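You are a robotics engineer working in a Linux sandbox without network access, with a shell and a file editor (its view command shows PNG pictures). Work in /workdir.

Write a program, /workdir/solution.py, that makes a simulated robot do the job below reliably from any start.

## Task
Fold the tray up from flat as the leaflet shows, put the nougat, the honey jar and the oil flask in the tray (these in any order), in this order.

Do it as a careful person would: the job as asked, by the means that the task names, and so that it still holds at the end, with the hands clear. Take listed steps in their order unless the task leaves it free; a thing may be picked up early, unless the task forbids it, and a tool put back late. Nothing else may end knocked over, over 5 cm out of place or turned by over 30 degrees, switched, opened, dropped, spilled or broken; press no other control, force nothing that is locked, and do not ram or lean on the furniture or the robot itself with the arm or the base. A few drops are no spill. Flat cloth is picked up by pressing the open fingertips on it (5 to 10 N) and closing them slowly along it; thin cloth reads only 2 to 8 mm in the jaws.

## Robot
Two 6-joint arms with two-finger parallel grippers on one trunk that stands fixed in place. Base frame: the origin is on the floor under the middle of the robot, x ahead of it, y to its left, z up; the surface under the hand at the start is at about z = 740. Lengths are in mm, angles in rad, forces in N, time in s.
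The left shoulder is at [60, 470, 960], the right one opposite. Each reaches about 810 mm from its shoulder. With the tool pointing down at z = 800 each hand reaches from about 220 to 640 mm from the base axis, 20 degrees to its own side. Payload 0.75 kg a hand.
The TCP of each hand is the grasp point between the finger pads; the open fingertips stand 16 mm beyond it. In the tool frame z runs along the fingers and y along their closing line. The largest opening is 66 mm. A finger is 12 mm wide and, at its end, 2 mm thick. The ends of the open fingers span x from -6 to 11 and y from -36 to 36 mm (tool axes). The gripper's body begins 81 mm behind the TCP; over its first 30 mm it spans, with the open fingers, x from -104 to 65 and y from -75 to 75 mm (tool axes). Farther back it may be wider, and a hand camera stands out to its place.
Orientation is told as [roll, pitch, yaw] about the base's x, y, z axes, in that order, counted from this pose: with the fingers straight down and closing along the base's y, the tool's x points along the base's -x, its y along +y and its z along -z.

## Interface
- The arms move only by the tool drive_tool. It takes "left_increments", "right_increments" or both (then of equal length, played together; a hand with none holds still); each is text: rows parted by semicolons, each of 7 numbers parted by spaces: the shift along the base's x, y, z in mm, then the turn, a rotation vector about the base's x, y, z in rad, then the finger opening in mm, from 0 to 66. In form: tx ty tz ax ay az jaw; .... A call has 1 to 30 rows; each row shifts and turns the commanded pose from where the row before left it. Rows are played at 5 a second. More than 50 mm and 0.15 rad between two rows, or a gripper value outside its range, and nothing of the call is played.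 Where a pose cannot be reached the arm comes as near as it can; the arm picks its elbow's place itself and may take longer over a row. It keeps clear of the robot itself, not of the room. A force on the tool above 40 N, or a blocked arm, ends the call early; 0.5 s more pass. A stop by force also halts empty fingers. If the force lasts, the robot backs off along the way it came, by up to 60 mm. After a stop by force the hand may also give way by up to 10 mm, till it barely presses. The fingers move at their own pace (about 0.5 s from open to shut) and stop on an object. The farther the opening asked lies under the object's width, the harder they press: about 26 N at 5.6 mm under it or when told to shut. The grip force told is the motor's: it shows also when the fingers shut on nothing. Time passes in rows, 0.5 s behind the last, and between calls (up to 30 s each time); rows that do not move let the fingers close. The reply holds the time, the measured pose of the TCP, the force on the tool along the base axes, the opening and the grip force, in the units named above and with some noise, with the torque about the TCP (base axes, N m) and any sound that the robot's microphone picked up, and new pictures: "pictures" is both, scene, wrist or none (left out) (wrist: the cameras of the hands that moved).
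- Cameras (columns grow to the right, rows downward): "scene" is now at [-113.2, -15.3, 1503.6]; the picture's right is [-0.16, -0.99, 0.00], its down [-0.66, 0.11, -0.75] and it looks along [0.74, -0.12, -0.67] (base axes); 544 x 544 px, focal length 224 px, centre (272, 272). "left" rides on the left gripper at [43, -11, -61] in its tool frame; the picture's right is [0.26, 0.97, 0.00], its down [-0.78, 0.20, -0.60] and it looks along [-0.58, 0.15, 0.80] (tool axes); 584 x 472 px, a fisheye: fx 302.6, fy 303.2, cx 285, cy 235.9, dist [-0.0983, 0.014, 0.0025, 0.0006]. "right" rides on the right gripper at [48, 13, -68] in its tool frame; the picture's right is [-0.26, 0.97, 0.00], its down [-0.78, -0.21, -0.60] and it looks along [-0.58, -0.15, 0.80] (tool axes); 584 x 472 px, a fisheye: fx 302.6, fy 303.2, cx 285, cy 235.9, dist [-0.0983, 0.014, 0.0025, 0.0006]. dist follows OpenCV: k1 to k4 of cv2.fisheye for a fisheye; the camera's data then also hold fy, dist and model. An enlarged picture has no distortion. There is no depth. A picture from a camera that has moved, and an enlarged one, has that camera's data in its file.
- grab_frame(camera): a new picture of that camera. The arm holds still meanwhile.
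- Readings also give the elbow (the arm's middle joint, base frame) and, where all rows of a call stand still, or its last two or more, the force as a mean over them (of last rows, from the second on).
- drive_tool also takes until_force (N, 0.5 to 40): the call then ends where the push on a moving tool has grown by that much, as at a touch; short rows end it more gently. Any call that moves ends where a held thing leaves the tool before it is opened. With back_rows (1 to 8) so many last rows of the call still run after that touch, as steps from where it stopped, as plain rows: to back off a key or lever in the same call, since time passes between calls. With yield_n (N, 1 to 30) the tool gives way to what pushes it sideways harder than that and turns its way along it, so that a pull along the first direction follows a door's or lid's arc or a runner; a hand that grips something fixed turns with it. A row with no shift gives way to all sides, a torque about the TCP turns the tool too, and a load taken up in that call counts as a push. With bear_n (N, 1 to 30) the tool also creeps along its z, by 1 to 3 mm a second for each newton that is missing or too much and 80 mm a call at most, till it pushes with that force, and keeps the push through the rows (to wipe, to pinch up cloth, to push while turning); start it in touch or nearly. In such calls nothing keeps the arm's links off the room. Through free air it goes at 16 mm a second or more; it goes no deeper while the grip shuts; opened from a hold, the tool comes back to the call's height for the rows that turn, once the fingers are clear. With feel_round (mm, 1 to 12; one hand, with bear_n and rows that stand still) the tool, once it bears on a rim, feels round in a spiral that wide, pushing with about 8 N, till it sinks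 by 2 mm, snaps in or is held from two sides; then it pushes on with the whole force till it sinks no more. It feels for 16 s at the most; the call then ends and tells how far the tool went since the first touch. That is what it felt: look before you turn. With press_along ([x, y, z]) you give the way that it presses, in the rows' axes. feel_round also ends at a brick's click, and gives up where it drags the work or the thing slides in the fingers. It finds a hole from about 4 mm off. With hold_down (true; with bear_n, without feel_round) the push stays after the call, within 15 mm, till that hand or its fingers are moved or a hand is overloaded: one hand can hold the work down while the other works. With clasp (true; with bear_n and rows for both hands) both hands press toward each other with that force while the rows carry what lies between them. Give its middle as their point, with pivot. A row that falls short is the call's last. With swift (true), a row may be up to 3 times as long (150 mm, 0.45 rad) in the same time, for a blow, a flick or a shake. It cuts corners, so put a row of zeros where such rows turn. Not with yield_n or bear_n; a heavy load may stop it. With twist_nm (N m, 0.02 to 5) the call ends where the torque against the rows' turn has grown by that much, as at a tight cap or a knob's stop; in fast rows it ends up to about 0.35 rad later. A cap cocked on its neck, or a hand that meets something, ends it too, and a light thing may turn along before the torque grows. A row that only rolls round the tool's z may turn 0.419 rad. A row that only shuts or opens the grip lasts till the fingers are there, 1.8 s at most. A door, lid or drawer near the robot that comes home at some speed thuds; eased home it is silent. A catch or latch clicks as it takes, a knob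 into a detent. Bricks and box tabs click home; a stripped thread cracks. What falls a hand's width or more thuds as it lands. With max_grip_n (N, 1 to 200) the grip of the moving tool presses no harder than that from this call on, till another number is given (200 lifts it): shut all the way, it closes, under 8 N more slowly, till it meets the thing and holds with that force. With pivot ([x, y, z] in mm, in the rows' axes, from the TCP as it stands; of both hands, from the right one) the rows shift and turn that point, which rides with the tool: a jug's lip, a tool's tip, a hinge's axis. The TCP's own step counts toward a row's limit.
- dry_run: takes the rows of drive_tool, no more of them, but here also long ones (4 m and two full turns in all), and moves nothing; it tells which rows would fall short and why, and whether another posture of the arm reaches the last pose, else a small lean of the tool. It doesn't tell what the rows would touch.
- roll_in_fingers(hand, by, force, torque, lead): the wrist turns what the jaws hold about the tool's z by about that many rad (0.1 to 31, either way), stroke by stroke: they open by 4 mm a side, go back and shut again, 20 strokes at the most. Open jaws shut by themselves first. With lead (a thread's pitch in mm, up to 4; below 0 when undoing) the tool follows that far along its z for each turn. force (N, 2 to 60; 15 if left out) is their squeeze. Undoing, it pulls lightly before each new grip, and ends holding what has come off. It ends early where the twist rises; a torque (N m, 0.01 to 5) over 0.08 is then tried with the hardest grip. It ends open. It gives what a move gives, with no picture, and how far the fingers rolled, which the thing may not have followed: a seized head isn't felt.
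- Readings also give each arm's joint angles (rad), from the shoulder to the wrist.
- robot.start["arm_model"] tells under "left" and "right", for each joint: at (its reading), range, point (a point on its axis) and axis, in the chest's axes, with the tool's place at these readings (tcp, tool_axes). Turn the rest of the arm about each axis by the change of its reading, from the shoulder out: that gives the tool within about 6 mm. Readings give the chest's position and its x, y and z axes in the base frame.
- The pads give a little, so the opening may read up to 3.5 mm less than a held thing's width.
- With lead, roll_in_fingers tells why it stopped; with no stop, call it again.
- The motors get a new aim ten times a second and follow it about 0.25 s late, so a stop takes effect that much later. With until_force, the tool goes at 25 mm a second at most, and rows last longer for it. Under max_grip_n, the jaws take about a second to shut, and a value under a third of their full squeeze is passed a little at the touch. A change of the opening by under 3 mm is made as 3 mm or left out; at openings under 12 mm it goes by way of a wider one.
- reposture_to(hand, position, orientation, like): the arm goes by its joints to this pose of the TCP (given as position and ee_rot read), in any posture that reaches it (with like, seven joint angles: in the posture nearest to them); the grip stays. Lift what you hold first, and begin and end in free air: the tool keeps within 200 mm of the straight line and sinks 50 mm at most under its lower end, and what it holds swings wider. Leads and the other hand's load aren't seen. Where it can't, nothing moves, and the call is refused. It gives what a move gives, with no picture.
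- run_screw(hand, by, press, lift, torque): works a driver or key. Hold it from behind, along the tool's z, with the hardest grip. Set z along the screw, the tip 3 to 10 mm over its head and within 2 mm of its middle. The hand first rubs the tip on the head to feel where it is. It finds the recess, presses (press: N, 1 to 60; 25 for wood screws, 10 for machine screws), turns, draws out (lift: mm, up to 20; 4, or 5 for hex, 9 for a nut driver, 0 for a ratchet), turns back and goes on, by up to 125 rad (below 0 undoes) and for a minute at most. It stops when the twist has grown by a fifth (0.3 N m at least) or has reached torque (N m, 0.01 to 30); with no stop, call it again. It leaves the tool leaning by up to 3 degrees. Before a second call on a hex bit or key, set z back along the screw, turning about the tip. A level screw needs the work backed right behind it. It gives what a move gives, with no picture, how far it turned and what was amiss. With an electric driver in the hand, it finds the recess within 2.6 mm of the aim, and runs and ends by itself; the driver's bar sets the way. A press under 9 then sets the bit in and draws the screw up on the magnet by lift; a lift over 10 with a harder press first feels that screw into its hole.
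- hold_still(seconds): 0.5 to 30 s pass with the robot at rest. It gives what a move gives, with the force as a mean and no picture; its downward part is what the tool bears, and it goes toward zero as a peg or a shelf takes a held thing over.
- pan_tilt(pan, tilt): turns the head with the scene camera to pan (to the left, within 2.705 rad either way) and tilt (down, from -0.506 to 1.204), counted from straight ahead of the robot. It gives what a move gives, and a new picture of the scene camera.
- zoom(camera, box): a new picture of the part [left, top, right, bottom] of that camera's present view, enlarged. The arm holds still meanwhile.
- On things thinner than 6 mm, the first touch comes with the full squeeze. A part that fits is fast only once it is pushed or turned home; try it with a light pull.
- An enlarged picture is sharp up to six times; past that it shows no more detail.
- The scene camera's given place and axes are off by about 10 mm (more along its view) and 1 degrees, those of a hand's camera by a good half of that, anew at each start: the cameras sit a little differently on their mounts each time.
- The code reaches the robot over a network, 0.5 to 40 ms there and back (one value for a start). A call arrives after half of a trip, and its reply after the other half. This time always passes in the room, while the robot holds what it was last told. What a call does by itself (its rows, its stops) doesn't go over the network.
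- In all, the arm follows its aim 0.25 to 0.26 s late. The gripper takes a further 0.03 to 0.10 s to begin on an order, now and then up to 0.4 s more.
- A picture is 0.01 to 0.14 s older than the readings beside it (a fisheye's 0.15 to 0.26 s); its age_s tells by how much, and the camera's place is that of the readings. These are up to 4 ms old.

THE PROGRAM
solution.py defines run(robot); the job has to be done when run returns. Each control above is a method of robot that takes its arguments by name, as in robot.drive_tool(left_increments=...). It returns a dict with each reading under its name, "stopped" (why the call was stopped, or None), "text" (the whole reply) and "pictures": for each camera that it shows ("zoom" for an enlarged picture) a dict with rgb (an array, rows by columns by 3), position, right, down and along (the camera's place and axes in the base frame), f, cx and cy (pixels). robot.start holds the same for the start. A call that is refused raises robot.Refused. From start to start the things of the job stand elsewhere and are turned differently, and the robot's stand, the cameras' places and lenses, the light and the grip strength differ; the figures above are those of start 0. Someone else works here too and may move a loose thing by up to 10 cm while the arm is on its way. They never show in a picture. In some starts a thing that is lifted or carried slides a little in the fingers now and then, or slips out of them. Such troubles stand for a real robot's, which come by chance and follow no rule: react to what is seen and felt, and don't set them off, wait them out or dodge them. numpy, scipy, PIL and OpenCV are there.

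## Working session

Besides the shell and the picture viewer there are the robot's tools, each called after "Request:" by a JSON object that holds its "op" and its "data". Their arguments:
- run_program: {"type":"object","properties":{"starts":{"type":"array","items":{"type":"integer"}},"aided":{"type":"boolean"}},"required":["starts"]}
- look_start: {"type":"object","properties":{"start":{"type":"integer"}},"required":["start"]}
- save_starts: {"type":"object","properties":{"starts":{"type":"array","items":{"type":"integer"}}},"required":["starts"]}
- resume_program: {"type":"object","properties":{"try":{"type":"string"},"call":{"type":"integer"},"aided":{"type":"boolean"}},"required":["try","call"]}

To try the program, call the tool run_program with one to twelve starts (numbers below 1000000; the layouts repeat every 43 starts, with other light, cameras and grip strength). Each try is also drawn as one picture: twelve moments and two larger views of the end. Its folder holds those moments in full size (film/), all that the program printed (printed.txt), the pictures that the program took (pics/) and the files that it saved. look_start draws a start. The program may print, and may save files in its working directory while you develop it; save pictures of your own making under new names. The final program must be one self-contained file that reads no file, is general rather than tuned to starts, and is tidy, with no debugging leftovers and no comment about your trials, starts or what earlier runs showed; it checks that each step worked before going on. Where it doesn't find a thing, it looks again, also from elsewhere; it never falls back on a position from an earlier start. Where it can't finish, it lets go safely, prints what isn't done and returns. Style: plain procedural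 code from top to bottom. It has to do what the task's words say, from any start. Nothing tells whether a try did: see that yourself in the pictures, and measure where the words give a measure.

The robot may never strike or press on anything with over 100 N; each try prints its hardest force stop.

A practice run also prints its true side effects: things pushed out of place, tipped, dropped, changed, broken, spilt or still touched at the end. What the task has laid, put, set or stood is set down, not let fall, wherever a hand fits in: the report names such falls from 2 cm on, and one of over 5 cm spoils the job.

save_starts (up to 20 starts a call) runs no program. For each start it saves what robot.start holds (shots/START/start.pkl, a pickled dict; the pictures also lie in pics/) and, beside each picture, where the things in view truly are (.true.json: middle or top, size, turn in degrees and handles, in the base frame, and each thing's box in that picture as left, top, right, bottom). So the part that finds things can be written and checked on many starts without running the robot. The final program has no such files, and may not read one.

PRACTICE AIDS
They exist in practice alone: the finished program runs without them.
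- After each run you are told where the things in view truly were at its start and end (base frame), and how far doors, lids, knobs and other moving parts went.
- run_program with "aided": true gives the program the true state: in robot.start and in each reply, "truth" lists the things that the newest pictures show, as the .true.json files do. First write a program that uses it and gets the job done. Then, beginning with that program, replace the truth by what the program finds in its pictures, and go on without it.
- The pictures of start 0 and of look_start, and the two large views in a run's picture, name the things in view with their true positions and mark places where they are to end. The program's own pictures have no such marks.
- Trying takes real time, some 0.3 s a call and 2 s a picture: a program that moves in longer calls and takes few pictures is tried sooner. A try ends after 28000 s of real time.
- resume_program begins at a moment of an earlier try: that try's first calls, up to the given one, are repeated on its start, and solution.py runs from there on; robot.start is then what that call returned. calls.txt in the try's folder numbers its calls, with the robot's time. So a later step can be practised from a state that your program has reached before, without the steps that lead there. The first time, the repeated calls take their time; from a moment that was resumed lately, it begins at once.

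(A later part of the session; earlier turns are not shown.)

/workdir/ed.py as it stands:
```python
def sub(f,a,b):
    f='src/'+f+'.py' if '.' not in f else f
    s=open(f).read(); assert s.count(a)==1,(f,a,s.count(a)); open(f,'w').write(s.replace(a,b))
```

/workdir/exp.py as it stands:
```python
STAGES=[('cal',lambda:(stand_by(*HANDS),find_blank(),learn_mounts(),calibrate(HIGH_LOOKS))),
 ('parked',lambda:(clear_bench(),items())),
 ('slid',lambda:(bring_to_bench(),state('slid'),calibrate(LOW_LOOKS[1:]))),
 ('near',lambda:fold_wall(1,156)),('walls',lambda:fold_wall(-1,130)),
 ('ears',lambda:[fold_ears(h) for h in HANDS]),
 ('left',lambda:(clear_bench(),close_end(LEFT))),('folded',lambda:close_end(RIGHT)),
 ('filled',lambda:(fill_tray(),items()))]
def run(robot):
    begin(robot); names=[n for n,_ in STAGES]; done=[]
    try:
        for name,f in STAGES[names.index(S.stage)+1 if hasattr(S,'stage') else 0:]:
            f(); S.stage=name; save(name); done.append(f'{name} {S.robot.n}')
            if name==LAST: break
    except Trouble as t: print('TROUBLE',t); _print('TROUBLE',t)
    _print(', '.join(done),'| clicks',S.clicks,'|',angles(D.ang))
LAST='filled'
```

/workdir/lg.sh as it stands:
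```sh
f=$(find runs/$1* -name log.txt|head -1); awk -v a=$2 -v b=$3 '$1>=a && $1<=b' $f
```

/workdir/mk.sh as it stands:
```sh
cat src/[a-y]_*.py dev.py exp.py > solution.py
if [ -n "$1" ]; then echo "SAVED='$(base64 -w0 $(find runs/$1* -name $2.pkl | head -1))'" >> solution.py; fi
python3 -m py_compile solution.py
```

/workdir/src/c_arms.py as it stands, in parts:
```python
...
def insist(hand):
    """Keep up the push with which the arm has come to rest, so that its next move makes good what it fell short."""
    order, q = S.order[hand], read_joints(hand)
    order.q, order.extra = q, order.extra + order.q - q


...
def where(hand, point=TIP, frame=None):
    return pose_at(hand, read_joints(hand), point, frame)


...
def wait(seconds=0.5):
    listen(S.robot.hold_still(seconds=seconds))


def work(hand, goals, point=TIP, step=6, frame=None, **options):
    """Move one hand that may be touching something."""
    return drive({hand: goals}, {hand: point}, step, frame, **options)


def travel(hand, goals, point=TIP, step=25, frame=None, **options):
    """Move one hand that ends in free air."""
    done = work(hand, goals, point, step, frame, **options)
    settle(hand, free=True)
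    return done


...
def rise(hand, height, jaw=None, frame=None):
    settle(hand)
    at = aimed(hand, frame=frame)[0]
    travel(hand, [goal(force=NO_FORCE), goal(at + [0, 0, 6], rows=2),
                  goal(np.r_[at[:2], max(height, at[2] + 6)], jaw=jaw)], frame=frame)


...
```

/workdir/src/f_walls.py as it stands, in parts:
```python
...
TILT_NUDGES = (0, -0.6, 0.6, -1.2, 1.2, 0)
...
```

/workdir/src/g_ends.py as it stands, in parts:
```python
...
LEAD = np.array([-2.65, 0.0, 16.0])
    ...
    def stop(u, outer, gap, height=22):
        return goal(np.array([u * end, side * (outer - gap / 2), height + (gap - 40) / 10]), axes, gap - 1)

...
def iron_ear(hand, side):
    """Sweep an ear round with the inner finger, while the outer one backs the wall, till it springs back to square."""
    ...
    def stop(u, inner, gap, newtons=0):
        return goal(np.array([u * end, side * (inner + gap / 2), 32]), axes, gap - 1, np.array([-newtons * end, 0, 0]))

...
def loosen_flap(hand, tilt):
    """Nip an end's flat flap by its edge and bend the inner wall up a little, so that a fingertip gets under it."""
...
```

Request:
{"op": "run_program", "data": {"starts": [10,12,13,14,15,16,17,18], "aided": true}}

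```text
start 10: the program ran to its end; ended at 1089 s after 831 calls; force stops 0; side effects: none; picture: runs/073_start10/film.png
truly, at the start (base frame, mm): tray middle [460.0, 69.0, 741.0], turned -81.0 degrees; nougat middle [339.0, 307.0, 756.0], turned -36.0 degrees; tray inside top [464.0, 69.0, 743.0], turned -81.0 degrees; honey jar middle [516.0, 294.0, 772.0], turned 71.0 degrees; oil flask middle [502.0, -332.0, 803.0], turned 40.0 degrees; tray left inner wall middle [428.0, 270.0, 741.0], turned to 0.0 degrees (shut 90.0, open 0.0); tray left wall top middle [433.0, 241.0, 741.0], turned to 0.0 degrees (shut 90.0, open 0.0); tray left outer wall middle [438.0, 212.0, 741.0], turned to 0.0 degrees (shut 90.0, open 0.0); tray right front ear middle [392.0, -88.0, 741.0], turned to 0.0 degrees (shut 90.0, open 0.0); tray left front ear middle [347.0, 197.0, 741.0], turned to 0.0 degrees (shut 90.0, open 0.0); tray front wall middle [368.0, 54.0, 741.0], turned to 0.0 degrees (shut 90.0, open 0.0); tray left back ear middle [528.0, 226.0, 741.0], turned to 0.0 degrees (shut 90.0, open 0.0); tray right outer wall middle [483.0, -75.0, 741.0], turned to 0.0 degrees (shut 90.0, open 0.0); tray right wall top middle [487.0, -104.0, 741.0], turned to 0.0 degrees (shut 90.0, open 0.0); tray right inner wall middle [492.0, -133.0, 741.0], turned to 0.0 degrees (shut 90.0, open 0.0); tray back wall middle [552.0, 83.0, 741.0], turned to 0.0 degrees (shut 90.0, open 0.0)
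truly, at the end (base frame, mm): tray middle [385.0, 3.0, 741.0], turned -88.0 degrees; nougat middle [384.0, 67.0, 759.0], turned -89.0 degrees; tray inside top [389.0, 3.0, 743.0], turned -88.0 degrees; honey jar middle [387.0, -9.0, 775.0], turned -5.0 degrees; oil flask middle [392.0, -72.0, 806.0], turned 120.0 degrees; tray left wall top middle [382.0, 118.0, 795.0], turned to 84.4 degrees (shut 90.0, open 0.0); tray right wall top middle [388.0, -113.0, 795.0], turned to 84.2 degrees (shut 90.0, open 0.0); tray left front ear middle [345.0, 116.0, 767.0], turned to 89.6 degrees (shut 90.0, open 0.0); tray left outer wall middle [382.0, 121.0, 768.0], turned to 89.5 degrees (shut 90.0, open 0.0); tray left inner wall middle [382.0, 114.0, 769.0], turned to 94.8 degrees (shut 90.0, open 0.0); tray right outer wall middle [389.0, -116.0, 768.0], turned to 89.5 degrees (shut 90.0, open 0.0); tray right inner wall middle [388.0, -109.0, 769.0], turned to 95.0 degrees (shut 90.0, open 0.0)
truly, parts that move: tray left inner wall turns from 90 (shut) to 0 (open) degrees: 0 at the start, 0 to 111.8 on the way, 94.8 at the end; tray left wall top turns from 90 (shut) to 0 (open) degrees: 0 at the start, 0 to 98.5 on the way, 84.4 at the end; tray left outer wall turns from 90 (shut) to 0 (open) degrees: 0 at the start, -0.1 to 90.5 on the way, 89.5 at the end; tray right front ear turns from 90 (shut) to 0 (open) degrees: 0 at the start, -22.2 to 150.7 on the way, 89.6 at the end; tray left front ear turns from 90 (shut) to 0 (open) degrees: 0 at the start, -22.2 to 149.1 on the way, 89.6 at the end; tray front wall turns from 90 (shut) to 0 (open) degrees: 0 at the start, 0 to 144.1 on the way, 89.4 at the end; tray left back ear turns from 90 (shut) to 0 (open) degrees: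 0 at the start, 0 to 146.4 on the way, 89.6 at the end; tray right outer wall turns from 90 (shut) to 0 (open) degrees: 0 at the start, -0.1 to 90.5 on the way, 89.5 at the end
cal 26, parked 142, slid 190, near 276, walls 362, ears 473, left 596, folded 716, filled 831 | clicks 4 | N=89 F=90 LN=90 LF=90 RN=90 RF=90 Lo=90 Lt=84 Li=95 Ro=90 Rt=84 Ri=95

start 12: the program ran to its end; ended at 1089 s after 839 calls; force stops 0; side effects: none; picture: runs/073_start12/film.png
truly, at the start (base frame, mm): tray middle [520.0, 16.0, 741.0], turned -83.0 degrees; nougat middle [441.0, 284.0, 756.0], turned 11.0 degrees; tray inside top [524.0, 17.0, 743.0], turned -83.0 degrees; honey jar middle [294.0, 242.0, 772.0], turned 92.0 degrees; oil flask middle [551.0, -434.0, 803.0], turned -104.0 degrees; tray left front ear middle [411.0, 148.0, 741.0], turned to 0.0 degrees (shut 90.0, open 0.0); tray left wall top middle [499.0, 190.0, 741.0], turned to 0.0 degrees (shut 90.0, open 0.0); tray left outer wall middle [502.0, 160.0, 741.0], turned to 0.0 degrees (shut 90.0, open 0.0); tray left inner wall middle [495.0, 219.0, 741.0], turned to 0.0 degrees (shut 90.0, open 0.0); tray right front ear middle [447.0, -138.0, 741.0], turned to 0.0 degrees (shut 90.0, open 0.0); tray front wall middle [428.0, 5.0, 741.0], turned to 0.0 degrees (shut 90.0, open 0.0); tray left back ear middle [593.0, 171.0, 741.0], turned to 0.0 degrees (shut 90.0, open 0.0); tray right outer wall middle [538.0, -128.0, 741.0], turned to 0.0 degrees (shut 90.0, open 0.0); tray right wall top middle [542.0, -157.0, 741.0], turned to 0.0 degrees (shut 90.0, open 0.0); tray right inner wall middle [545.0, -186.0, 741.0], turned to 0.0 degrees (shut 90.0, open 0.0); tray back wall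 middle [613.0, 28.0, 741.0], turned to 0.0 degrees (shut 90.0, open 0.0)
truly, at the end (base frame, mm): tray middle [391.0, -8.0, 741.0], turned -90.0 degrees; nougat middle [391.0, 57.0, 759.0], turned -90.0 degrees; tray inside top [395.0, -8.0, 743.0], turned -90.0 degrees; honey jar middle [391.0, -20.0, 775.0], turned 3.0 degrees; oil flask middle [390.0, -81.0, 806.0], turned -12.0 degrees; tray left wall top middle [392.0, 107.0, 795.0], turned to 84.2 degrees (shut 90.0, open 0.0); tray right wall top middle [391.0, -123.0, 795.0], turned to 84.8 degrees (shut 90.0, open 0.0); tray left outer wall middle [392.0, 111.0, 768.0], turned to 89.5 degrees (shut 90.0, open 0.0); tray left inner wall middle [392.0, 104.0, 769.0], turned to 95.0 degrees (shut 90.0, open 0.0); tray right outer wall middle [391.0, -126.0, 768.0], turned to 89.5 degrees (shut 90.0, open 0.0); tray right inner wall middle [391.0, -119.0, 769.0], turned to 94.4 degrees (shut 90.0, open 0.0)
truly, parts that move: tray left front ear turns from 90 (shut) to 0 (open) degrees: 0 at the start, -25.4 to 151.1 on the way, 89.6 at the end; tray left wall top turns from 90 (shut) to 0 (open) degrees: 0 at the start, 0 to 98.4 on the way, 84.2 at the end; tray left outer wall turns from 90 (shut) to 0 (open) degrees: 0 at the start, -0.1 to 90.5 on the way, 89.5 at the end; tray left inner wall turns from 90 (shut) to 0 (open) degrees: 0 at the start, 0 to 111.5 on the way, 95 at the end; tray right front ear turns from 90 (shut) to 0 (open) degrees: 0 at the start, -25.4 to 149.7 on the way, 89.6 at the end; tray front wall turns from 90 (shut) to 0 (open) degrees: 0 at the start, 0 to 145.3 on the way, 89.4 at the end; tray left back ear turns from 90 (shut) to 0 (open) degrees: 0 at the start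, 0 to 146.2 on the way, 89.6 at the end; tray right outer wall turns from 90 (shut) to 0 (open) degrees: 0 at the start, -0.1 to 90.5 on the way, 89.5 at the end
cal 26, parked 126, slid 203, near 291, walls 377, ears 490, left 610, folded 727, filled 839 | clicks 4 | N=89 F=90 LN=90 LF=90 RN=90 RF=90 Lo=90 Lt=84 Li=95 Ro=90 Rt=85 Ri=94

start 13: the program ran to its end; ended at 1082 s after 847 calls; force stops 0; side effects: none; picture: runs/073_start13/film.png
truly, at the start (base frame, mm): tray middle [469.0, -39.0, 741.0], turned -97.0 degrees; nougat middle [523.0, 367.0, 756.0], turned 27.0 degrees; tray inside top [473.0, -40.0, 743.0], turned -97.0 degrees; honey jar middle [366.0, 188.0, 772.0], turned 108.0 degrees; oil flask middle [425.0, -335.0, 803.0], turned 175.0 degrees; tray right front ear middle [361.0, -172.0, 741.0], turned to 0.0 degrees (shut 90.0, open 0.0); tray left front ear middle [395.0, 115.0, 741.0], turned to 0.0 degrees (shut 90.0, open 0.0); tray front wall middle [377.0, -28.0, 741.0], turned to 0.0 degrees (shut 90.0, open 0.0); tray right outer wall middle [452.0, -183.0, 741.0], turned to 0.0 degrees (shut 90.0, open 0.0); tray right wall top middle [448.0, -213.0, 741.0], turned to 0.0 degrees (shut 90.0, open 0.0); tray left inner wall middle [494.0, 164.0, 741.0], turned to 0.0 degrees (shut 90.0, open 0.0); tray left wall top middle [490.0, 134.0, 741.0], turned to 0.0 degrees (shut 90.0, open 0.0); tray right inner wall middle [444.0, -242.0, 741.0], turned to 0.0 degrees (shut 90.0, open 0.0); tray left outer wall middle [486.0, 105.0, 741.0], turned to 0.0 degrees (shut 90.0, open 0.0); tray right back ear middle [543.0, -194.0, 741.0], turned to 0.0 degrees (shut 90.0, open 0.0); tray left back ear middle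 [577.0, 93.0, 741.0], turned to 0.0 degrees (shut 90.0, open 0.0)
truly, at the end (base frame, mm): tray middle [386.0, -7.0, 741.0], turned -93.0 degrees; nougat middle [394.0, 54.0, 759.0], turned -94.0 degrees; tray inside top [390.0, -8.0, 743.0], turned -93.0 degrees; honey jar middle [392.0, -19.0, 775.0], turned 59.0 degrees; oil flask middle [390.0, -81.0, 806.0], turned -113.0 degrees; tray right wall top middle [380.0, -123.0, 795.0], turned to 85.2 degrees (shut 90.0, open 0.0); tray left wall top middle [393.0, 108.0, 795.0], turned to 85.4 degrees (shut 90.0, open 0.0); tray left front ear middle [356.0, 110.0, 767.0], turned to 89.6 degrees (shut 90.0, open 0.0); tray right outer wall middle [380.0, -126.0, 768.0], turned to 89.5 degrees (shut 90.0, open 0.0); tray left outer wall middle [393.0, 111.0, 768.0], turned to 89.5 degrees (shut 90.0, open 0.0); tray right inner wall middle [380.0, -119.0, 769.0], turned to 94.0 degrees (shut 90.0, open 0.0); tray left inner wall middle [393.0, 104.0, 769.0], turned to 93.8 degrees (shut 90.0, open 0.0)
truly, parts that move: tray right front ear turns from 90 (shut) to 0 (open) degrees: 0 at the start, -22.2 to 149 on the way, 89.6 at the end; tray left front ear turns from 90 (shut) to 0 (open) degrees: 0 at the start, -22.2 to 150.7 on the way, 89.6 at the end; tray front wall turns from 90 (shut) to 0 (open) degrees: 0 at the start, 0 to 144.1 on the way, 89.4 at the end; tray right outer wall turns from 90 (shut) to 0 (open) degrees: 0 at the start, -0.1 to 90.5 on the way, 89.5 at the end; tray right wall top turns from 90 (shut) to 0 (open) degrees: 0 at the start, 0 to 99.3 on the way, 85.2 at the end; tray left inner wall turns from 90 (shut) to 0 (open) degrees: 0 at the start, 0 to 111.2 on the way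, 93.8 at the end; tray left wall top turns from 90 (shut) to 0 (open) degrees: 0 at the start, -0.2 to 98.4 on the way, 85.4 at the end; tray right inner wall turns from 90 (shut) to 0 (open) degrees: 0 at the start, 0 to 111.2 on the way, 94 at the end
cal 26, parked 130, slid 187, near 275, walls 358, ears 474, left 598, folded 731, filled 847 | clicks 4 | N=89 F=90 LN=90 LF=90 RN=90 RF=90 Lo=90 Lt=85 Li=94 Ro=90 Rt=85 Ri=94

start 14: the program ran to its end; ended at 867 s after 717 calls; force stops 0; side effects: none; picture: runs/073_start14/film.png
truly, at the start (base frame, mm): tray middle [375.0, 17.0, 741.0], turned -72.0 degrees; nougat middle [591.0, 193.0, 756.0], turned -134.0 degrees; tray inside top [379.0, 18.0, 743.0], turned -72.0 degrees; honey jar middle [378.0, 412.0, 772.0], turned -175.0 degrees; oil flask middle [362.0, -396.0, 803.0], turned -42.0 degrees; tray front wall middle [287.0, -12.0, 741.0], turned to 0.0 degrees (shut 90.0, open 0.0); tray right front ear middle [333.0, -149.0, 741.0], turned to 0.0 degrees (shut 90.0, open 0.0); tray left wall top middle [321.0, 183.0, 741.0], turned to 0.0 degrees (shut 90.0, open 0.0); tray left inner wall middle [312.0, 211.0, 741.0], turned to 0.0 degrees (shut 90.0, open 0.0); tray left outer wall middle [330.0, 155.0, 741.0], turned to 0.0 degrees (shut 90.0, open 0.0); tray left front ear middle [243.0, 126.0, 741.0], turned to 0.0 degrees (shut 90.0, open 0.0); tray right outer wall middle [421.0, -121.0, 741.0], turned to 0.0 degrees (shut 90.0, open 0.0); tray right wall top middle [430.0, -149.0, 741.0], turned to 0.0 degrees (shut 90.0, open 0.0); tray left back ear middle [418.0, 183.0, 741.0], turned to 0.0 degrees (shut 90.0, open 0.0); tray right inner wall middle [439.0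, -177.0, 741.0], turned to 0.0 degrees (shut 90.0, open 0.0); tray right back ear middle [508.0, -92.0, 741.0], turned to 0.0 degrees (shut 90.0, open 0.0)
truly, at the end (base frame, mm): tray middle [386.0, -2.0, 741.0], turned -95.0 degrees; nougat middle [591.0, 193.0, 756.0], turned -134.0 degrees; tray inside top [390.0, -3.0, 743.0], turned -95.0 degrees; honey jar middle [378.0, 493.0, 772.0], turned -160.0 degrees; oil flask middle [367.0, -489.0, 803.0], turned -57.0 degrees; tray back wall middle [460.0, -8.0, 767.0], turned to 73.2 degrees (shut 90.0, open 0.0); tray left inner wall middle [403.0, 198.0, 756.0], turned to 12.5 degrees (shut 90.0, open 0.0); tray right back ear middle [423.0, -130.0, 774.0], turned to 70.7 degrees (shut 90.0, open 0.0); tray left back ear middle [446.0, 124.0, 773.0], turned to 58.9 degrees (shut 90.0, open 0.0); tray left wall top middle [401.0, 172.0, 742.0], turned to 16.1 degrees (shut 90.0, open 0.0); tray left front ear middle [356.0, 119.0, 770.0], turned to 83.1 degrees (shut 90.0, open 0.0); tray left outer wall middle [398.0, 142.0, 741.0], turned to -0.0 degrees (shut 90.0, open 0.0); tray right front ear middle [338.0, -114.0, 770.0], turned to 88.3 degrees (shut 90.0, open 0.0); tray right outer wall middle [375.0, -147.0, 742.0], turned to 0.5 degrees (shut 90.0, open 0.0); tray front wall middle [318.0, 3.0, 768.0], turned to 84.4 degrees (shut 90.0, open 0.0); tray right wall top middle [372.0, -177.0, 742.0], turned to 0.1 degrees (shut 90.0, open 0.0)
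truly, parts that move: tray front wall turns from 90 (shut) to 0 (open) degrees: 0 at the start, 0 to 144.5 on the way, 84.4 at the end; tray right front ear turns from 90 (shut) to 0 (open) degrees: 0 at the start, -23.2 to 151.2 on the way, 88.3 at the end; tray left wall top turns from 90 (shut) to 0 (open) degrees: 0 at the start, -0.4 to 19.3 on the way, 16.1 at the end; tray left inner wall turns from 90 (shut) to 0 (open) degrees: 0 at the start, 0 to 26.4 on the way, 12.5 at the end; tray left outer wall turns from 90 (shut) to 0 (open) degrees: 0 at the start, -2.1 to 6.8 on the way, -0 at the end; tray left front ear turns from 90 (shut) to 0 (open) degrees: 0 at the start, -23.2 to 148.2 on the way, 83.1 at the end; tray right outer wall turns from 90 (shut) to 0 (open) degrees: 0 at the start, 0 to 1 on the way, 0.5 at the end; tray right wall top turns from 90 (shut) to 0 (open) degrees: 0 at the start, 0 to 0.1 on the way, 0.1 at the end
TROUBLE an end wall does not close
cal 26, parked 91, slid 140, near 236, walls 325, ears 441 | clicks 0 | N=84 F=73 LN=83 LF=59 RN=88 RF=71 Lt=16 Li=12

start 15: the program ran to its end; ended at 1104 s after 845 calls; force stops 0; side effects: none; picture: runs/073_start15/film.png
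truly, at the start (base frame, mm): tray middle [476.0, -5.0, 741.0], turned -112.0 degrees; nougat middle [508.0, 285.0, 756.0], turned 175.0 degrees; tray inside top [480.0, -6.0, 743.0], turned -112.0 degrees; honey jar middle [413.0, 302.0, 772.0], turned 48.0 degrees; oil flask middle [310.0, -298.0, 803.0], turned 17.0 degrees; tray left front ear middle [444.0, 163.0, 741.0], turned to 0.0 degrees (shut 90.0, open 0.0); tray front wall middle [390.0, 29.0, 741.0], turned to 0.0 degrees (shut 90.0, open 0.0); tray left outer wall middle [530.0, 130.0, 741.0], turned to 0.0 degrees (shut 90.0, open 0.0); tray left wall top middle [541.0, 158.0, 741.0], turned to 0.0 degrees (shut 90.0, open 0.0); tray left inner wall middle [551.0, 185.0, 741.0], turned to 0.0 degrees (shut 90.0, open 0.0); tray right front ear middle [338.0, -106.0, 741.0], turned to 0.0 degrees (shut 90.0, open 0.0); tray left back ear middle [615.0, 96.0, 741.0], turned to 0.0 degrees (shut 90.0, open 0.0); tray right outer wall middle [423.0, -140.0, 741.0], turned to 0.0 degrees (shut 90.0, open 0.0); tray right wall top middle [412.0, -168.0, 741.0], turned to 0.0 degrees (shut 90.0, open 0.0); tray right inner wall middle [401.0, -195.0, 741.0], turned to 0.0 degrees (shut 90.0, open 0.0); tray back wall middle [563.0, -39.0, 741.0], turned to 0.0 degrees (shut 90.0, open 0.0)
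truly, at the end (base frame, mm): tray middle [384.0, 2.0, 741.0], turned -89.0 degrees; nougat middle [385.0, 64.0, 759.0], turned 91.0 degrees; tray inside top [388.0, 2.0, 743.0], turned -89.0 degrees; honey jar middle [390.0, -12.0, 775.0], turned -11.0 degrees; oil flask middle [387.0, -73.0, 806.0], turned 80.0 degrees; tray left wall top middle [381.0, 117.0, 795.0], turned to 85.7 degrees (shut 90.0, open 0.0); tray right wall top middle [387.0, -114.0, 795.0], turned to 85.7 degrees (shut 90.0, open 0.0); tray left front ear middle [344.0, 116.0, 767.0], turned to 89.6 degrees (shut 90.0, open 0.0); tray left outer wall middle [381.0, 120.0, 768.0], turned to 89.5 degrees (shut 90.0, open 0.0); tray left inner wall middle [381.0, 113.0, 769.0], turned to 93.5 degrees (shut 90.0, open 0.0); tray right outer wall middle [387.0, -117.0, 768.0], turned to 89.5 degrees (shut 90.0, open 0.0); tray right inner wall middle [387.0, -110.0, 769.0], turned to 93.5 degrees (shut 90.0, open 0.0)
truly, parts that move: tray left front ear turns from 90 (shut) to 0 (open) degrees: 0 at the start, -24.8 to 148.1 on the way, 89.6 at the end; tray front wall turns from 90 (shut) to 0 (open) degrees: 0 at the start, 0 to 145.1 on the way, 89.4 at the end; tray left outer wall turns from 90 (shut) to 0 (open) degrees: 0 at the start, -0.1 to 90.6 on the way, 89.5 at the end; tray left wall top turns from 90 (shut) to 0 (open) degrees: 0 at the start, 0 to 98.4 on the way, 85.7 at the end; tray left inner wall turns from 90 (shut) to 0 (open) degrees: 0 at the start, 0 to 112.8 on the way, 93.5 at the end; tray right front ear turns from 90 (shut) to 0 (open) degrees: 0 at the start, -24.8 to 151.1 on the way, 89.6 at the end; tray left back ear turns from 90 (shut) to 0 (open) degrees: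 0 at the start, -0.1 to 147.7 on the way, 89.6 at the end; tray right outer wall turns from 90 (shut) to 0 (open) degrees: 0 at the start, -0.1 to 90.5 on the way, 89.5 at the end
cal 26, parked 130, slid 198, near 287, walls 372, ears 483, left 606, folded 723, filled 845 | clicks 4 | N=89 F=90 LN=90 LF=90 RN=90 RF=90 Lo=90 Lt=86 Li=94 Ro=90 Rt=86 Ri=94

start 16: the program ran to its end; ended at 1080 s after 828 calls; force stops 0; side effects: none; picture: runs/073_start16/film.png
truly, at the start (base frame, mm): tray middle [358.0, 61.0, 741.0], turned -55.0 degrees; nougat middle [484.0, 404.0, 756.0], turned 76.0 degrees; tray inside top [362.0, 64.0, 743.0], turned -55.0 degrees; honey jar middle [408.0, 332.0, 772.0], turned -174.0 degrees; oil flask middle [557.0, -170.0, 803.0], turned -139.0 degrees; tray left back ear middle [350.0, 232.0, 741.0], turned to 0.0 degrees (shut 90.0, open 0.0); tray left inner wall middle [240.0, 228.0, 741.0], turned to 0.0 degrees (shut 90.0, open 0.0); tray left wall top middle [257.0, 204.0, 741.0], turned to 0.0 degrees (shut 90.0, open 0.0); tray left outer wall middle [275.0, 180.0, 741.0], turned to 0.0 degrees (shut 90.0, open 0.0); tray front wall middle [282.0, 8.0, 741.0], turned to 0.0 degrees (shut 90.0, open 0.0); tray back wall middle [434.0, 115.0, 741.0], turned to 0.0 degrees (shut 90.0, open 0.0); tray right front ear middle [367.0, -110.0, 741.0], turned to 0.0 degrees (shut 90.0, open 0.0); tray left front ear middle [200.0, 126.0, 741.0], turned to 0.0 degrees (shut 90.0, open 0.0); tray right outer wall middle [442.0, -57.0, 741.0], turned to 0.0 degrees (shut 90.0, open 0.0); tray right wall top middle [459.0, -81.0, 741.0], turned to 0.0 degrees (shut 90.0, open 0.0); tray right inner wall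 middle [476.0, -105.0, 741.0], turned to 0.0 degrees (shut 90.0, open 0.0)
truly, at the end (base frame, mm): tray middle [385.0, -7.0, 741.0], turned -91.0 degrees; nougat middle [386.0, 56.0, 759.0], turned -91.0 degrees; tray inside top [389.0, -7.0, 743.0], turned -91.0 degrees; honey jar middle [385.0, -18.0, 775.0], turned 109.0 degrees; oil flask middle [380.0, -83.0, 806.0], turned -81.0 degrees; tray left wall top middle [387.0, 108.0, 795.0], turned to 85.2 degrees (shut 90.0, open 0.0); tray right wall top middle [382.0, -122.0, 795.0], turned to 85.8 degrees (shut 90.0, open 0.0); tray left front ear middle [350.0, 109.0, 767.0], turned to 89.6 degrees (shut 90.0, open 0.0); tray left outer wall middle [387.0, 112.0, 768.0], turned to 89.5 degrees (shut 90.0, open 0.0); tray right outer wall middle [382.0, -125.0, 768.0], turned to 89.5 degrees (shut 90.0, open 0.0); tray left inner wall middle [387.0, 104.0, 769.0], turned to 94.0 degrees (shut 90.0, open 0.0); tray right inner wall middle [382.0, -118.0, 769.0], turned to 93.4 degrees (shut 90.0, open 0.0)
truly, parts that move: tray left back ear turns from 90 (shut) to 0 (open) degrees: 0 at the start, 0 to 139.2 on the way, 89.6 at the end; tray left inner wall turns from 90 (shut) to 0 (open) degrees: 0 at the start, 0 to 112.7 on the way, 94 at the end; tray left wall top turns from 90 (shut) to 0 (open) degrees: 0 at the start, -1.4 to 98.5 on the way, 85.2 at the end; tray left outer wall turns from 90 (shut) to 0 (open) degrees: 0 at the start, -0.1 to 90.5 on the way, 89.5 at the end; tray front wall turns from 90 (shut) to 0 (open) degrees: 0 at the start, 0 to 144.4 on the way, 89.4 at the end; tray back wall turns from 90 (shut) to 0 (open) degrees: 0 at the start, 0 to 130.3 on the way, 90.1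 at the end; tray right front ear turns from 90 (shut) to 0 (open) degrees: 0 at the start, -22.9 to 149.6 on the way, 89.6 at the end; tray left front ear turns from 90 (shut) to 0 (open) degrees: 0 at the start, -22.9 to 150.6 on the way, 89.6 at the end
cal 26, parked 135, slid 183, near 275, walls 363, ears 474, left 592, folded 711, filled 828 | clicks 4 | N=89 F=90 LN=90 LF=90 RN=90 RF=90 Lo=90 Lt=85 Li=94 Ro=90 Rt=86 Ri=93

start 17: the program ran to its end; ended at 1108 s after 861 calls; force stops 0; side effects: none; picture: runs/073_start17/film.png
truly, at the start (base frame, mm): tray middle [493.0, -35.0, 741.0], turned -81.0 degrees; nougat middle [569.0, 284.0, 756.0], turned 102.0 degrees; tray inside top [497.0, -34.0, 743.0], turned -81.0 degrees; honey jar middle [395.0, 232.0, 772.0], turned -172.0 degrees; oil flask middle [534.0, -334.0, 803.0], turned -11.0 degrees; tray left front ear middle [379.0, 93.0, 741.0], turned to 0.0 degrees (shut 90.0, open 0.0); tray left wall top middle [464.0, 138.0, 741.0], turned to 0.0 degrees (shut 90.0, open 0.0); tray left inner wall middle [460.0, 167.0, 741.0], turned to 0.0 degrees (shut 90.0, open 0.0); tray left outer wall middle [469.0, 108.0, 741.0], turned to 0.0 degrees (shut 90.0, open 0.0); tray front wall middle [401.0, -50.0, 741.0], turned to 0.0 degrees (shut 90.0, open 0.0); tray right front ear middle [425.0, -192.0, 741.0], turned to 0.0 degrees (shut 90.0, open 0.0); tray left back ear middle [560.0, 123.0, 741.0], turned to 0.0 degrees (shut 90.0, open 0.0); tray right outer wall middle [516.0, -178.0, 741.0], turned to 0.0 degrees (shut 90.0, open 0.0); tray right wall top middle [521.0, -207.0, 741.0], turned to 0.0 degrees (shut 90.0, open 0.0); tray right inner wall middle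 [526.0, -236.0, 741.0], turned to 0.0 degrees (shut 90.0, open 0.0); tray back wall middle [585.0, -20.0, 741.0], turned to 0.0 degrees (shut 90.0, open 0.0)
truly, at the end (base frame, mm): tray middle [387.0, -5.0, 741.0], turned -89.0 degrees; nougat middle [388.0, 54.0, 759.0], turned 92.0 degrees; tray inside top [391.0, -5.0, 743.0], turned -89.0 degrees; honey jar middle [392.0, -19.0, 775.0], turned 128.0 degrees; oil flask middle [393.0, -78.0, 806.0], turned 64.0 degrees; tray left wall top middle [385.0, 111.0, 795.0], turned to 86.0 degrees (shut 90.0, open 0.0); tray right wall top middle [390.0, -120.0, 795.0], turned to 86.5 degrees (shut 90.0, open 0.0); tray left front ear middle [347.0, 110.0, 767.0], turned to 89.6 degrees (shut 90.0, open 0.0); tray left outer wall middle [384.0, 114.0, 768.0], turned to 89.5 degrees (shut 90.0, open 0.0); tray right outer wall middle [390.0, -123.0, 768.0], turned to 89.5 degrees (shut 90.0, open 0.0); tray left inner wall middle [385.0, 107.0, 769.0], turned to 93.2 degrees (shut 90.0, open 0.0); tray right inner wall middle [390.0, -116.0, 769.0], turned to 92.7 degrees (shut 90.0, open 0.0)
truly, parts that move: tray left front ear turns from 90 (shut) to 0 (open) degrees: 0 at the start, -21.8 to 149.2 on the way, 89.6 at the end; tray left wall top turns from 90 (shut) to 0 (open) degrees: 0 at the start, -0.1 to 98.2 on the way, 86 at the end; tray left inner wall turns from 90 (shut) to 0 (open) degrees: 0 at the start, 0 to 110.9 on the way, 93.2 at the end; tray left outer wall turns from 90 (shut) to 0 (open) degrees: 0 at the start, -0.1 to 90.5 on the way, 89.5 at the end; tray front wall turns from 90 (shut) to 0 (open) degrees: 0 at the start, -0.2 to 144 on the way, 89.4 at the end; tray right front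 ear turns from 90 (shut) to 0 (open) degrees: 0 at the start, -21.8 to 150.2 on the way, 89.6 at the end; tray left back ear turns from 90 (shut) to 0 (open) degrees: 0 at the start, 0 to 149 on the way, 89.6 at the end; tray right outer wall turns from 90 (shut) to 0 (open) degrees: 0 at the start, -0.1 to 90.5 on the way, 89.5 at the end
cal 26, parked 142, slid 221, near 307, walls 388, ears 501, left 624, folded 738, filled 861 | clicks 4 | N=89 F=90 LN=90 LF=90 RN=90 RF=90 Lo=90 Lt=86 Li=93 Ro=90 Rt=86 Ri=93

start 18: the program ran to its end; ended at 1171 s after 874 calls; force stops 0; side effects: none; picture: runs/073_start18/film.png
truly, at the start (base frame, mm): tray middle [353.0, -104.0, 741.0], turned -69.0 degrees; nougat middle [536.0, 38.0, 756.0], turned -12.0 degrees; tray inside top [356.0, -102.0, 743.0], turned -69.0 degrees; honey jar middle [328.0, 241.0, 772.0], turned 136.0 degrees; oil flask middle [558.0, -314.0, 803.0], turned -74.0 degrees; tray front wall middle [265.0, -137.0, 741.0], turned to 0.0 degrees (shut 90.0, open 0.0); tray left wall top middle [290.0, 60.0, 741.0], turned to 0.0 degrees (shut 90.0, open 0.0); tray right front ear middle [318.0, -271.0, 741.0], turned to 0.0 degrees (shut 90.0, open 0.0); tray left inner wall middle [280.0, 87.0, 741.0], turned to 0.0 degrees (shut 90.0, open 0.0); tray left outer wall middle [301.0, 32.0, 741.0], turned to 0.0 degrees (shut 90.0, open 0.0); tray right outer wall middle [404.0, -239.0, 741.0], turned to 0.0 degrees (shut 90.0, open 0.0); tray left front ear middle [215.0, -1.0, 741.0], turned to 0.0 degrees (shut 90.0, open 0.0); tray right wall top middle [415.0, -267.0, 741.0], turned to 0.0 degrees (shut 90.0, open 0.0); tray back wall middle [440.0, -71.0, 741.0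], turned to 0.0 degrees (shut 90.0, open 0.0); tray left back ear middle [387.0, 64.0, 741.0], turned to 0.0 degrees (shut 90.0, open 0.0); tray right inner wall middle [425.0, -295.0, 741.0], turned to 0.0 degrees (shut 90.0, open 0.0)
truly, at the end (base frame, mm): tray middle [383.0, -1.0, 741.0], turned -89.0 degrees; nougat middle [383.0, 60.0, 759.0], turned -89.0 degrees; tray inside top [387.0, -1.0, 743.0], turned -89.0 degrees; honey jar middle [385.0, -14.0, 775.0], turned 92.0 degrees; oil flask middle [385.0, -75.0, 806.0], turned 10.0 degrees; tray left wall top middle [380.0, 114.0, 795.0], turned to 85.6 degrees (shut 90.0, open 0.0); tray right wall top middle [385.0, -116.0, 795.0], turned to 84.1 degrees (shut 90.0, open 0.0); tray left outer wall middle [380.0, 118.0, 768.0], turned to 89.5 degrees (shut 90.0, open 0.0); tray left front ear middle [343.0, 114.0, 767.0], turned to 89.6 degrees (shut 90.0, open 0.0); tray left inner wall middle [381.0, 111.0, 769.0], turned to 93.6 degrees (shut 90.0, open 0.0); tray right outer wall middle [385.0, -119.0, 768.0], turned to 89.5 degrees (shut 90.0, open 0.0); tray right inner wall middle [385.0, -112.0, 769.0], turned to 95.1 degrees (shut 90.0, open 0.0)
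truly, parts that move: tray front wall turns from 90 (shut) to 0 (open) degrees: 0 at the start, 0 to 144 on the way, 89.4 at the end; tray left wall top turns from 90 (shut) to 0 (open) degrees: 0 at the start, -0.1 to 98.5 on the way, 85.6 at the end; tray right front ear turns from 90 (shut) to 0 (open) degrees: 0 at the start, -21.8 to 151.4 on the way, 89.6 at the end; tray left inner wall turns from 90 (shut) to 0 (open) degrees: 0 at the start, 0 to 111.4 on the way, 93.6 at the end; tray left outer wall turns from 90 (shut) to 0 (open) degrees: 0 at the start, -0.1 to 90.6 on the way, 89.5 at the end; tray right outer wall turns from 90 (shut) to 0 (open) degrees: 0 at the start, -0.1 to 90.5 on the way, 89.5 at the end; tray left front ear turns from 90 (shut) to 0 (open) degrees: 0 at the start, -21.8 to 149.8 on the way, 89.6 at the end; tray right wall top turns from 90 (shut) to 0 (open) degrees: 0 at the start, 0 to 99 on the way, 84.1 at the end
cal 26, parked 140, slid 187, near 281, walls 360, ears 471, left 627, folded 768, filled 874 | clicks 4 | N=89 F=89 LN=90 LF=90 RN=90 RF=90 Lo=90 Lt=86 Li=94 Ro=90 Rt=84 Ri=95
```

```bash
cd /workdir && awk '/CHECKPOINT walls/{p=1} p' runs/073_start14/states.txt | cut -c1-170 | head -70
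```

```text
CHECKPOINT walls 325
cracked #342 t401 tip [115 -14  26] F [4 4 1] w 27.9 LF=92 | tray 384 3 91 
  # 350 row 6 (left hand): the arm was blocked (hand on something outside); the co
ironed g1.0 #354 t422 tip [100 -76  31] F [12  0  5] w 26.5 F=75 LF=102 | tray 389 -3 87 
ear #360 t429  F=72 LF=59 | tray 389 -4 87 
cracked #365 t439 tip [115   9  20] F [4 3 2] w 29.4 LN=91 | tray 389 -4 87 
ironed g1.6 #376 t457 tip [78 54 32] F [3 5 2] w 26.3 N=90 LN=148 | tray 389 -4 87 
ear #382 t464  N=86 LN=84 | tray 389 -4 87 
cracked #398 t490 tip [-114   -9   22] F [-5  4  2] w 30.2 F=69 RF=92 | tray 389 -6 87 
  # 406 row 6 (right hand): the arm was blocked (hand on something outside); the c
ironed g2.6 #410 t511 tip [-89 -62  29] F [-2 -6  5] w 27.0 F=92 RF=129 | tray 393 0 90 
ear #416 t517  F=73 RF=71 | tray 389 -1 87 
cracked #422 t528 tip [-113    8   19] F [-4  2  3] w 29.0 RN=94 | tray 389 -1 87 
ironed g1.3 #433 t547 tip [-77  55  34] F [ 0  2 -4] w 24.4 N=90 RN=151 | tray 389 -1 87 
ear #439 t553  N=84 RN=88 | tray 389 -1 87 
CHECKPOINT ears 441
held #466 t589 tip [-41 -67  27] F [ 7 -5 22] w 2.0 F=90 | tray 390 -1 87 
loose #490 t618   | tray 389 -2 87 
  # 507 row 2 (left hand): the held thing left the tool; the commanded pose is now
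  # 508 row 3 (left hand): the held thing left the tool; the commanded pose is now
loose #516 t650  F=89 Li=10 | tray 391 -4 87 
shape [ 3.  9. 14.] : #531 t680  Lo=-2 Lt=19 Li=10 Ro=1 | tray 391 -3 87 (1, 743.0)
loose #547 t697  Lo=-0 | tray 392 -4 87 
loose #571 t719   | tray 392 -4 87 
loose #588 t736  Lt=13 Li=12 | tray 390 -2 87 
loose #608 t756  Lt=17 | tray 390 -2 86 
loose #625 t773  Lt=19 | tray 390 -1 86 
loose #641 t790   | tray 390 -1 86 
loose #658 t807   | tray 390 -2 86 
loose #676 t826   | tray 390 -2 86 
loose #693 t843  Lt=13 | tray 390 -2 86 
loose #712 t861  Lt=16 | tray 390 -2 86 
TROUBLE an end wall does not close
```

```bash
cd /workdir && grep -E "^(top|back|wall|loose)" runs/073_start14/states.txt | head -9| cut -c1-150; sh lg.sh 073_start14 326 361 | cut -c1-150
```

```text
loose True #194 t221  N=16 | tray 391 1 92 
top #228 t258 tip [-25  30  28] F [11  0 29] w 52.3 N=144 LN=-23 RN=-23 | tray 391 1 92 
back #232 t264 tip [-29  90  82] F [ 1 -1 -4] w 52.0 N=86 LN=-10 RN=-10 | tray 391 1 92 
wall 86
loose True #293 t334  F=18 | tray 386 0 92 
top #317 t365 tip [-28 -39  37] F [-4  1  3] w 52.6 F=127 | tray 385 1 91 
back #321 t370 tip [-36 -84  80] F [ 0 -1 -3] w 52.3 F=73 | tray 384 3 91 
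wall 72
loose #490 t618   | tray 389 -2 87 
326 stand_back l n10 aim 200 -0 200 err -4.4 -2.5 2.7 rot -0.6 -1.2 0.1 F 0 0 0 | 1 -1 -4 jaw 0 0.0 0 
327 hold_base r n18 aim -10 -0 100 err -5.9 0.9 2.2 rot -0.1 2.8 0.2 F 0 0 0 | -6 5 1 jaw 0 0.0 2 
328 hold_down r n5 aim -10 0 14 err 3.5 -0.5 3.9 rot -0.3 -0.2 -0.4 F 0 0 0 | 1 -0 2 jaw 0 0.0 2 
329 hold_down r n5 aim -7 -0 2 err 0.5 -1.4 -0.0 rot -0.4 -0.5 0.1 F 0 0 -8 0 0 0| -3 3 12 jaw 0 0.0 3 
330 hold_down r n1 aim -6 -2 2 err 0.1 -0.0 -0.1 rot 0.2 -0.3 0.0 F 0 0 -25 0 0 10| 2 -2 18 jaw 0 0.0 3 
331 hold_down r n1 aim -6 -2 2 err 0.1 -0.2 -0.3 rot 0.2 -0.3 -0.1 F 0 0 -25 0 0 4| 1 -1 24 jaw 0 0.0 2 
332 view_end l n10 aim 205 0 125 err 0.9 -0.2 9.3 rot 0.8 1.4 -0.1 F 0 0 0 | -1 -0 2 jaw 66 66.0 0 
334 learn left 159 [ 0.4  0.4 -0.2] [-0.   0.1  0.2] [ 0. -0.  0. -0.  0.  0.  0.  0.  0.  0.  0.  0.]
335 crack_ear l n7 aim 155 -72 47 err -2.2 -1.0 -3.5 rot 0.1 -0.1 0.1 F 0 0 0 | -0 -2 2 jaw 59 58.0 0 
336 crack_ear l n2 aim 152 -62 24 err 0.8 3.0 -5.6 rot 0.5 -0.3 -0.1 F 0 0 0 | -0 -2 1 jaw 59 58.0 0 
337 crack_ear l n1 aim 152 -62 24 err 1.2 4.2 -5.5 rot 0.7 -0.3 -0.2 F 0 0 0 | -0 2 -2 jaw 59 58.0 0 
338 crack_ear l n1 aim 152 -62 24 err 2.3 2.0 -4.6 rot 0.6 -0.4 0.0 F 0 0 0 | -0 -0 -4 jaw 59 58.0 0 
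339 crack_ear l n1 aim 152 -62 24 err 0.1 -1.9 0.3 rot 0.0 0.1 0.1 F 0 0 0 | 0 -0 -3 jaw 59 58.0 0 
340 crack_ear l n16 aim 112 -10 21 err 3.0 -3.9 4.6 rot -0.9 0.0 0.1 F 0 0 0 | 5 6 3 jaw 29 27.9 0 
342 > cracked #342 t401 tip [115 -14  26] F [4 4 1] w 27.9 LF=92 | tray 384 3 91 
343 crack_ear l n8 aim 180 -10 29 err -1.5 -5.4 6.3 rot -0.7 0.5 0.2 F 0 0 0 | -3 -6 -4 jaw 29 27.9 0 
344 iron_ear l n5 aim 180 -70 32 err 1.6 0.0 5.5 rot -0.5 0.2 -0.2 F 0 0 0 | 3 5 2 jaw 51 51.0 0 
345 iron_ear l n9 aim 135 -61 32 err -1.9 0.2 -1.4 rot -0.3 -0.0 -0.5 F -2 0 0 0 0 0| 4 5 2 jaw 51 51.0 0 
346 iron_ear l n3 aim 122 -60 32 err -1.1 0.9 -0.5 rot -0.1 -0.0 -0.5 F -2 0 0 0 0 0| 3 4 3 jaw 51 51.0 0 
347 iron_ear l n2 aim 110 -58 32 err 3.4 -0.6 -0.6 rot 0.2 -0.2 0.6 F -2 0 0 0 0 0| 5 5 2 jaw 47 46.8 0 
348 iron_ear l n3 aim 98 -58 32 err 14.6 -9.7 -4.0 rot 0.5 -0.5 2.0 F -2 0 0 0 0 0| 12 7 3 jaw 43 42.6 0 
349 iron_ear l n5 aim 86 -56 32 err 20.1 -17.6 -2.7 rot 0.1 -0.4 2.9 F -2 0 0 0 0 0| 18 5 2 jaw 35 35.0 1 
350 >   # 350 row 6 (left hand): the arm was blocked (hand on something outside); the co
351 iron_ear l n6 aim 79 -54 32 err 22.7 -23.2 0.4 rot -0.6 -0.2 2.8 F -2 0 0 0 0 0| 2 -0 0 jaw 26 26.3 0 STOP
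352 iron_ear l n6 aim 79 -54 32 err 21.5 -21.3 -1.2 rot 0.0 -0.3 3.7 F -2 0 0 0 0 0| 16 5 5 jaw 26 26.7 2 
354 > ironed g1.0 #354 t422 tip [100 -76  31] F [12  0  5] w 26.5 F=75 LF=102 | tray 389 -3 87 
355 iron_ear l n10 aim 125 -55 32 err 0.2 1.9 -3.1 rot 0.5 -0.3 0.2 F 0 0 0 | -5 -6 -4 jaw 33 34.1 0 
356 rise l n6 aim 130 -53 100 err -1.1 -2.1 -0.3 rot -0.1 0.1 0.1 F 0 0 0 | 0 -1 -4 jaw 33 34.1 0 
357 view_end l n4 aim 205 0 125 err -2.3 -2.9 9.0 rot -0.7 0.5 -0.3 F 0 0 0 | -3 -5 -1 jaw 66 66.0 0 
359 learn left 158 [ 5.1 26.1 -0.1] [0.1 0.  4.4] [-0. -0.  0. -0.  0.  0.  0.  0.  0. -0. -0. -0.]
359 recognise 3 [    0. -2616. -1712.  -810.  -184.  -256.]
359 learn left 159 [ 1.1  0.  -0. ] [ 0.  -0.   0.1] [ 0. -0. -0.  0.  0.  0.  0.  0.  0. -0. -0. -0.]
360 > ear #360 t429  F=72 LF=59 | tray 389 -4 87 
361 crack_ear l n6 aim 155 72 47 err -0.7 0.5 4.1 rot -0.6 0.3 -0.4 F 0 0 0 | 2 2 1 jaw 59 59.0 0 
```

```bash
cd /workdir && for r in runs/070_* runs/072* runs/073_*; do echo -n "${r:5} : "; grep -E "^(top|back|wall )" $r/states.txt | grep -oE "( [NF]=[0-9]+|wall [0-9]+)" | tr '\n' ' '; echo; done
```

```text
070_start0 : wall 1  N=140  N=83 wall 83  F=134  F=78 wall 77 
070_start11 :  N=141  N=83 wall 83  F=131  F=76 wall 75 
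070_start2 :  N=144  N=86 wall 86  F=132  F=77 wall 77 
070_start4 :  N=145  N=86 wall 81  F=132  F=76 wall 76 
070_start5 :  N=144  N=86 wall 14  N=142  N=86 wall 14  N=142  N=86 wall 14  N=145  N=86 wall 14  N=143  N=86 wall 14  N=145  N=87 wall 14 
070_start6 :  N=143  N=85 wall 84  F=131  F=76 wall 75 
070_start8 :  N=143  N=85 wall 85  F=130  F=76 wall 75 
070_start9 : wall 1  N=144  N=86 wall 86  F=134  F=78 wall 77 
072_start5 :  N=144  N=86 wall 86  F=132  F=77 wall 76 
073_start10 :  N=144  N=86 wall 85  F=132  F=77 wall 76 
073_start12 :  N=145  N=86 wall 87  F=130  F=75 wall 75 
073_start13 :  N=144  N=86 wall 85  F=131  F=76 wall 76 
073_start14 :  N=144  N=86 wall 86  F=127  F=73 wall 72 
073_start15 :  N=145  N=86 wall 86  F=132  F=77 wall 76 
073_start16 :  N=144  N=86 wall 86  F=129  F=75 wall 75 
073_start17 :  N=144  N=86 wall 85  F=128  F=75 wall 75 
073_start18 :  N=144  N=86 wall 85  F=131  F=76 wall 75 
```

```bash
cd /workdir && for r in runs/070_* runs/072* runs/073_*; do echo -n "${r:5} : "; grep -E "^(ironed|ear )" $r/states.txt | sed -E 's/ironed g[0-9.]+ #[0-9]+ t[0-9]+ tip \[ *(-?[0-9]+) +(-?[0-9]+).*\| tray.*/u\1/; s/ear #[0-9]+ t[0-9]+ .*([LR][NF]=[0-9]+).*/\1/' | tr '\n' ' '; echo; done; grep -hE " recognise [2345] " runs/073_start1[0-4]/log.txt
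```

```text
070_start0 : u78 LF=82 u77 LN=88 u-80 RF=87 u-76 RN=88 
070_start11 : u78 LF=87 u78 LN=87 u-79 RF=86 u-78 RN=87 
070_start2 : u78 LF=87 u78 LN=87 u-77 RF=88 u-78 RN=87 
070_start4 : u80 LF=87 u76 LN=88 u-78 RF=87 u-77 RN=88 
070_start5 : 
070_start6 : u78 LF=88 u78 LN=88 u-80 RF=87 u-78 RN=88 
070_start8 : u78 LF=86 u77 LN=87 u-77 RF=87 u-78 RN=87 
070_start9 : u78 LF=84 u77 LN=87 u-79 RF=87 u-79 RN=86 
072_start5 : u77 LF=84 u76 LN=88 u-79 RF=84 u-78 RN=88 
073_start10 : u80 LF=86 u76 LN=87 u-79 RF=86 u-78 RN=87 
073_start12 : u80 LF=85 u77 LN=89 u-79 RF=86 u-78 RN=88 
073_start13 : u80 LF=85 u77 LN=88 u-79 RF=85 u-78 RN=84 
073_start14 : u100 LF=59 u78 LN=84 u-89 RF=71 u-77 RN=88 
073_start15 : u79 LF=86 u77 LN=87 u-80 RF=87 u-78 RN=84 
073_start16 : u80 LF=82 u77 LN=86 u-78 RF=88 u-77 RN=88 
073_start17 : u79 LF=87 u78 LN=87 u-78 RF=87 u-78 RN=87 
073_start18 : u79 LF=87 u79 LN=88 u-79 RF=88 u-78 RN=88 
392 recognise 3 [    0. -2179. -1128.  -408.  -275.  -266.]
414 recognise 2 [    0. -1098.  -313.  -252.  -251.  -250.]
448 recognise 5 [    0. -2220. -1103.  -359.  -283.  -274.]
470 recognise 4 [    0. -1227.  -302.  -258.  -257.  -252.]
410 recognise 3 [    0. -2335. -1214.  -425.  -293.  -268.]
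432 recognise 2 [    0. -1306.  -362.  -259.  -258.  -255.]
465 recognise 5 [    0. -2403. -1212.  -384.  -298.  -287.]
487 recognise 4 [    0. -1348.  -357.  -246.  -244.  -245.]
392 recognise 3 [    0. -2332. -1176.  -382.  -296.  -275.]
415 recognise 2 [    0. -1438.  -403.  -284.  -283.  -270.]
448 recognise 5 [    0. -2275. -1111.  -348.  -285.  -268.]
471 recognise 4 [    0. -1315.  -367.  -254.  -255.  -253.]
359 recognise 3 [    0. -2616. -1712.  -810.  -184.  -256.]
381 recognise 2 [    0. -1086.  -286.  -248.  -248.  -249.]
415 recognise 5 [    0. -2419. -1297.  -423.  -259.  -246.]
438 recognise 4 [    0. -1356.  -401.  -261.  -261.  -259.]
```

```bash
cd /workdir && python3 - <<'EOF'
from ed import sub
sub('g_ends','''    """Sweep an ear round with the inner finger, while the outer one backs the wall, till it springs back to square."""
''','''    """Sweep an ear round with the inner finger, far enough for it to spring back to square; tells if the finger got there.

    The outer finger passes wide of the wall's corner and then closes in to back the wall.
    """
''')
sub('g_ends','''    travel(hand, [stop(180, 44, 52)], LEAD, 12)
    work(hand, [stop(150, 40, 52), stop(135, 35, 52, 2)], LEAD, max_grip_n=20)
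    for u, inner, gap in ((122, 34, 52), (110, 34, 48), (98, 36, 44), (86, 38, 36), (79, 41, 27), (79, 41, 27)):
        work(hand, [stop(u, inner, gap, 2)], LEAD)
        insist(hand)
    wait(5)
''','''    travel(hand, [stop(180, 44, 60)], LEAD, 12)
    work(hand, [stop(150, 40, 60), stop(135, 35, 60, 2)], LEAD, max_grip_n=20)
    for u, inner, gap in ((122, 34, 60), (110, 34, 60), (98, 36, 54), (91, 37, 44), (85, 38, 36), (79, 41, 27), (79, 41, 27)):
        if work(hand, [stop(u, inner, gap, 2)], LEAD):
            insist(hand)
        if where(hand, LEAD)[0][0] * end > u + 14:
            break
    wait(5)
    ironed = where(hand, LEAD)[0][0] * end < 85
''')
sub('g_ends','''    travel(hand, [stop(87, 39, 29), stop(98, 38, 31), stop(125, 38, 34)], LEAD, 8)
    rise(hand, 100)
''','''    travel(hand, [stop(87, 39, 29), stop(98, 38, 31), stop(125, 38, 34)] if ironed else [stop(150, 38, 56)], LEAD, 8)
    rise(hand, 100)
    return ironed
''')
sub('g_ends','''            iron_ear(hand, side)
''','''            ironed = iron_ear(hand, side)
''')
sub('g_ends','''[86, 0, 15, 30, 45, 62], 5)[0] > 76:''','''[86, 0, 15, 30], 5)[0] > 70 and ironed:''')
sub('g_ends','''    for nudge in TILT_NUDGES * 2:
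        if loosen_flap(hand, 2.7 + nudge):
''','''    for tries, nudge in enumerate(TILT_NUDGES * 2, 1):
        if loosen_flap(hand, 2.7 + nudge) or tries % 3 == 0:
''')
EOF
sh mk.sh 073_start14 walls
```

```text
(no output)
```

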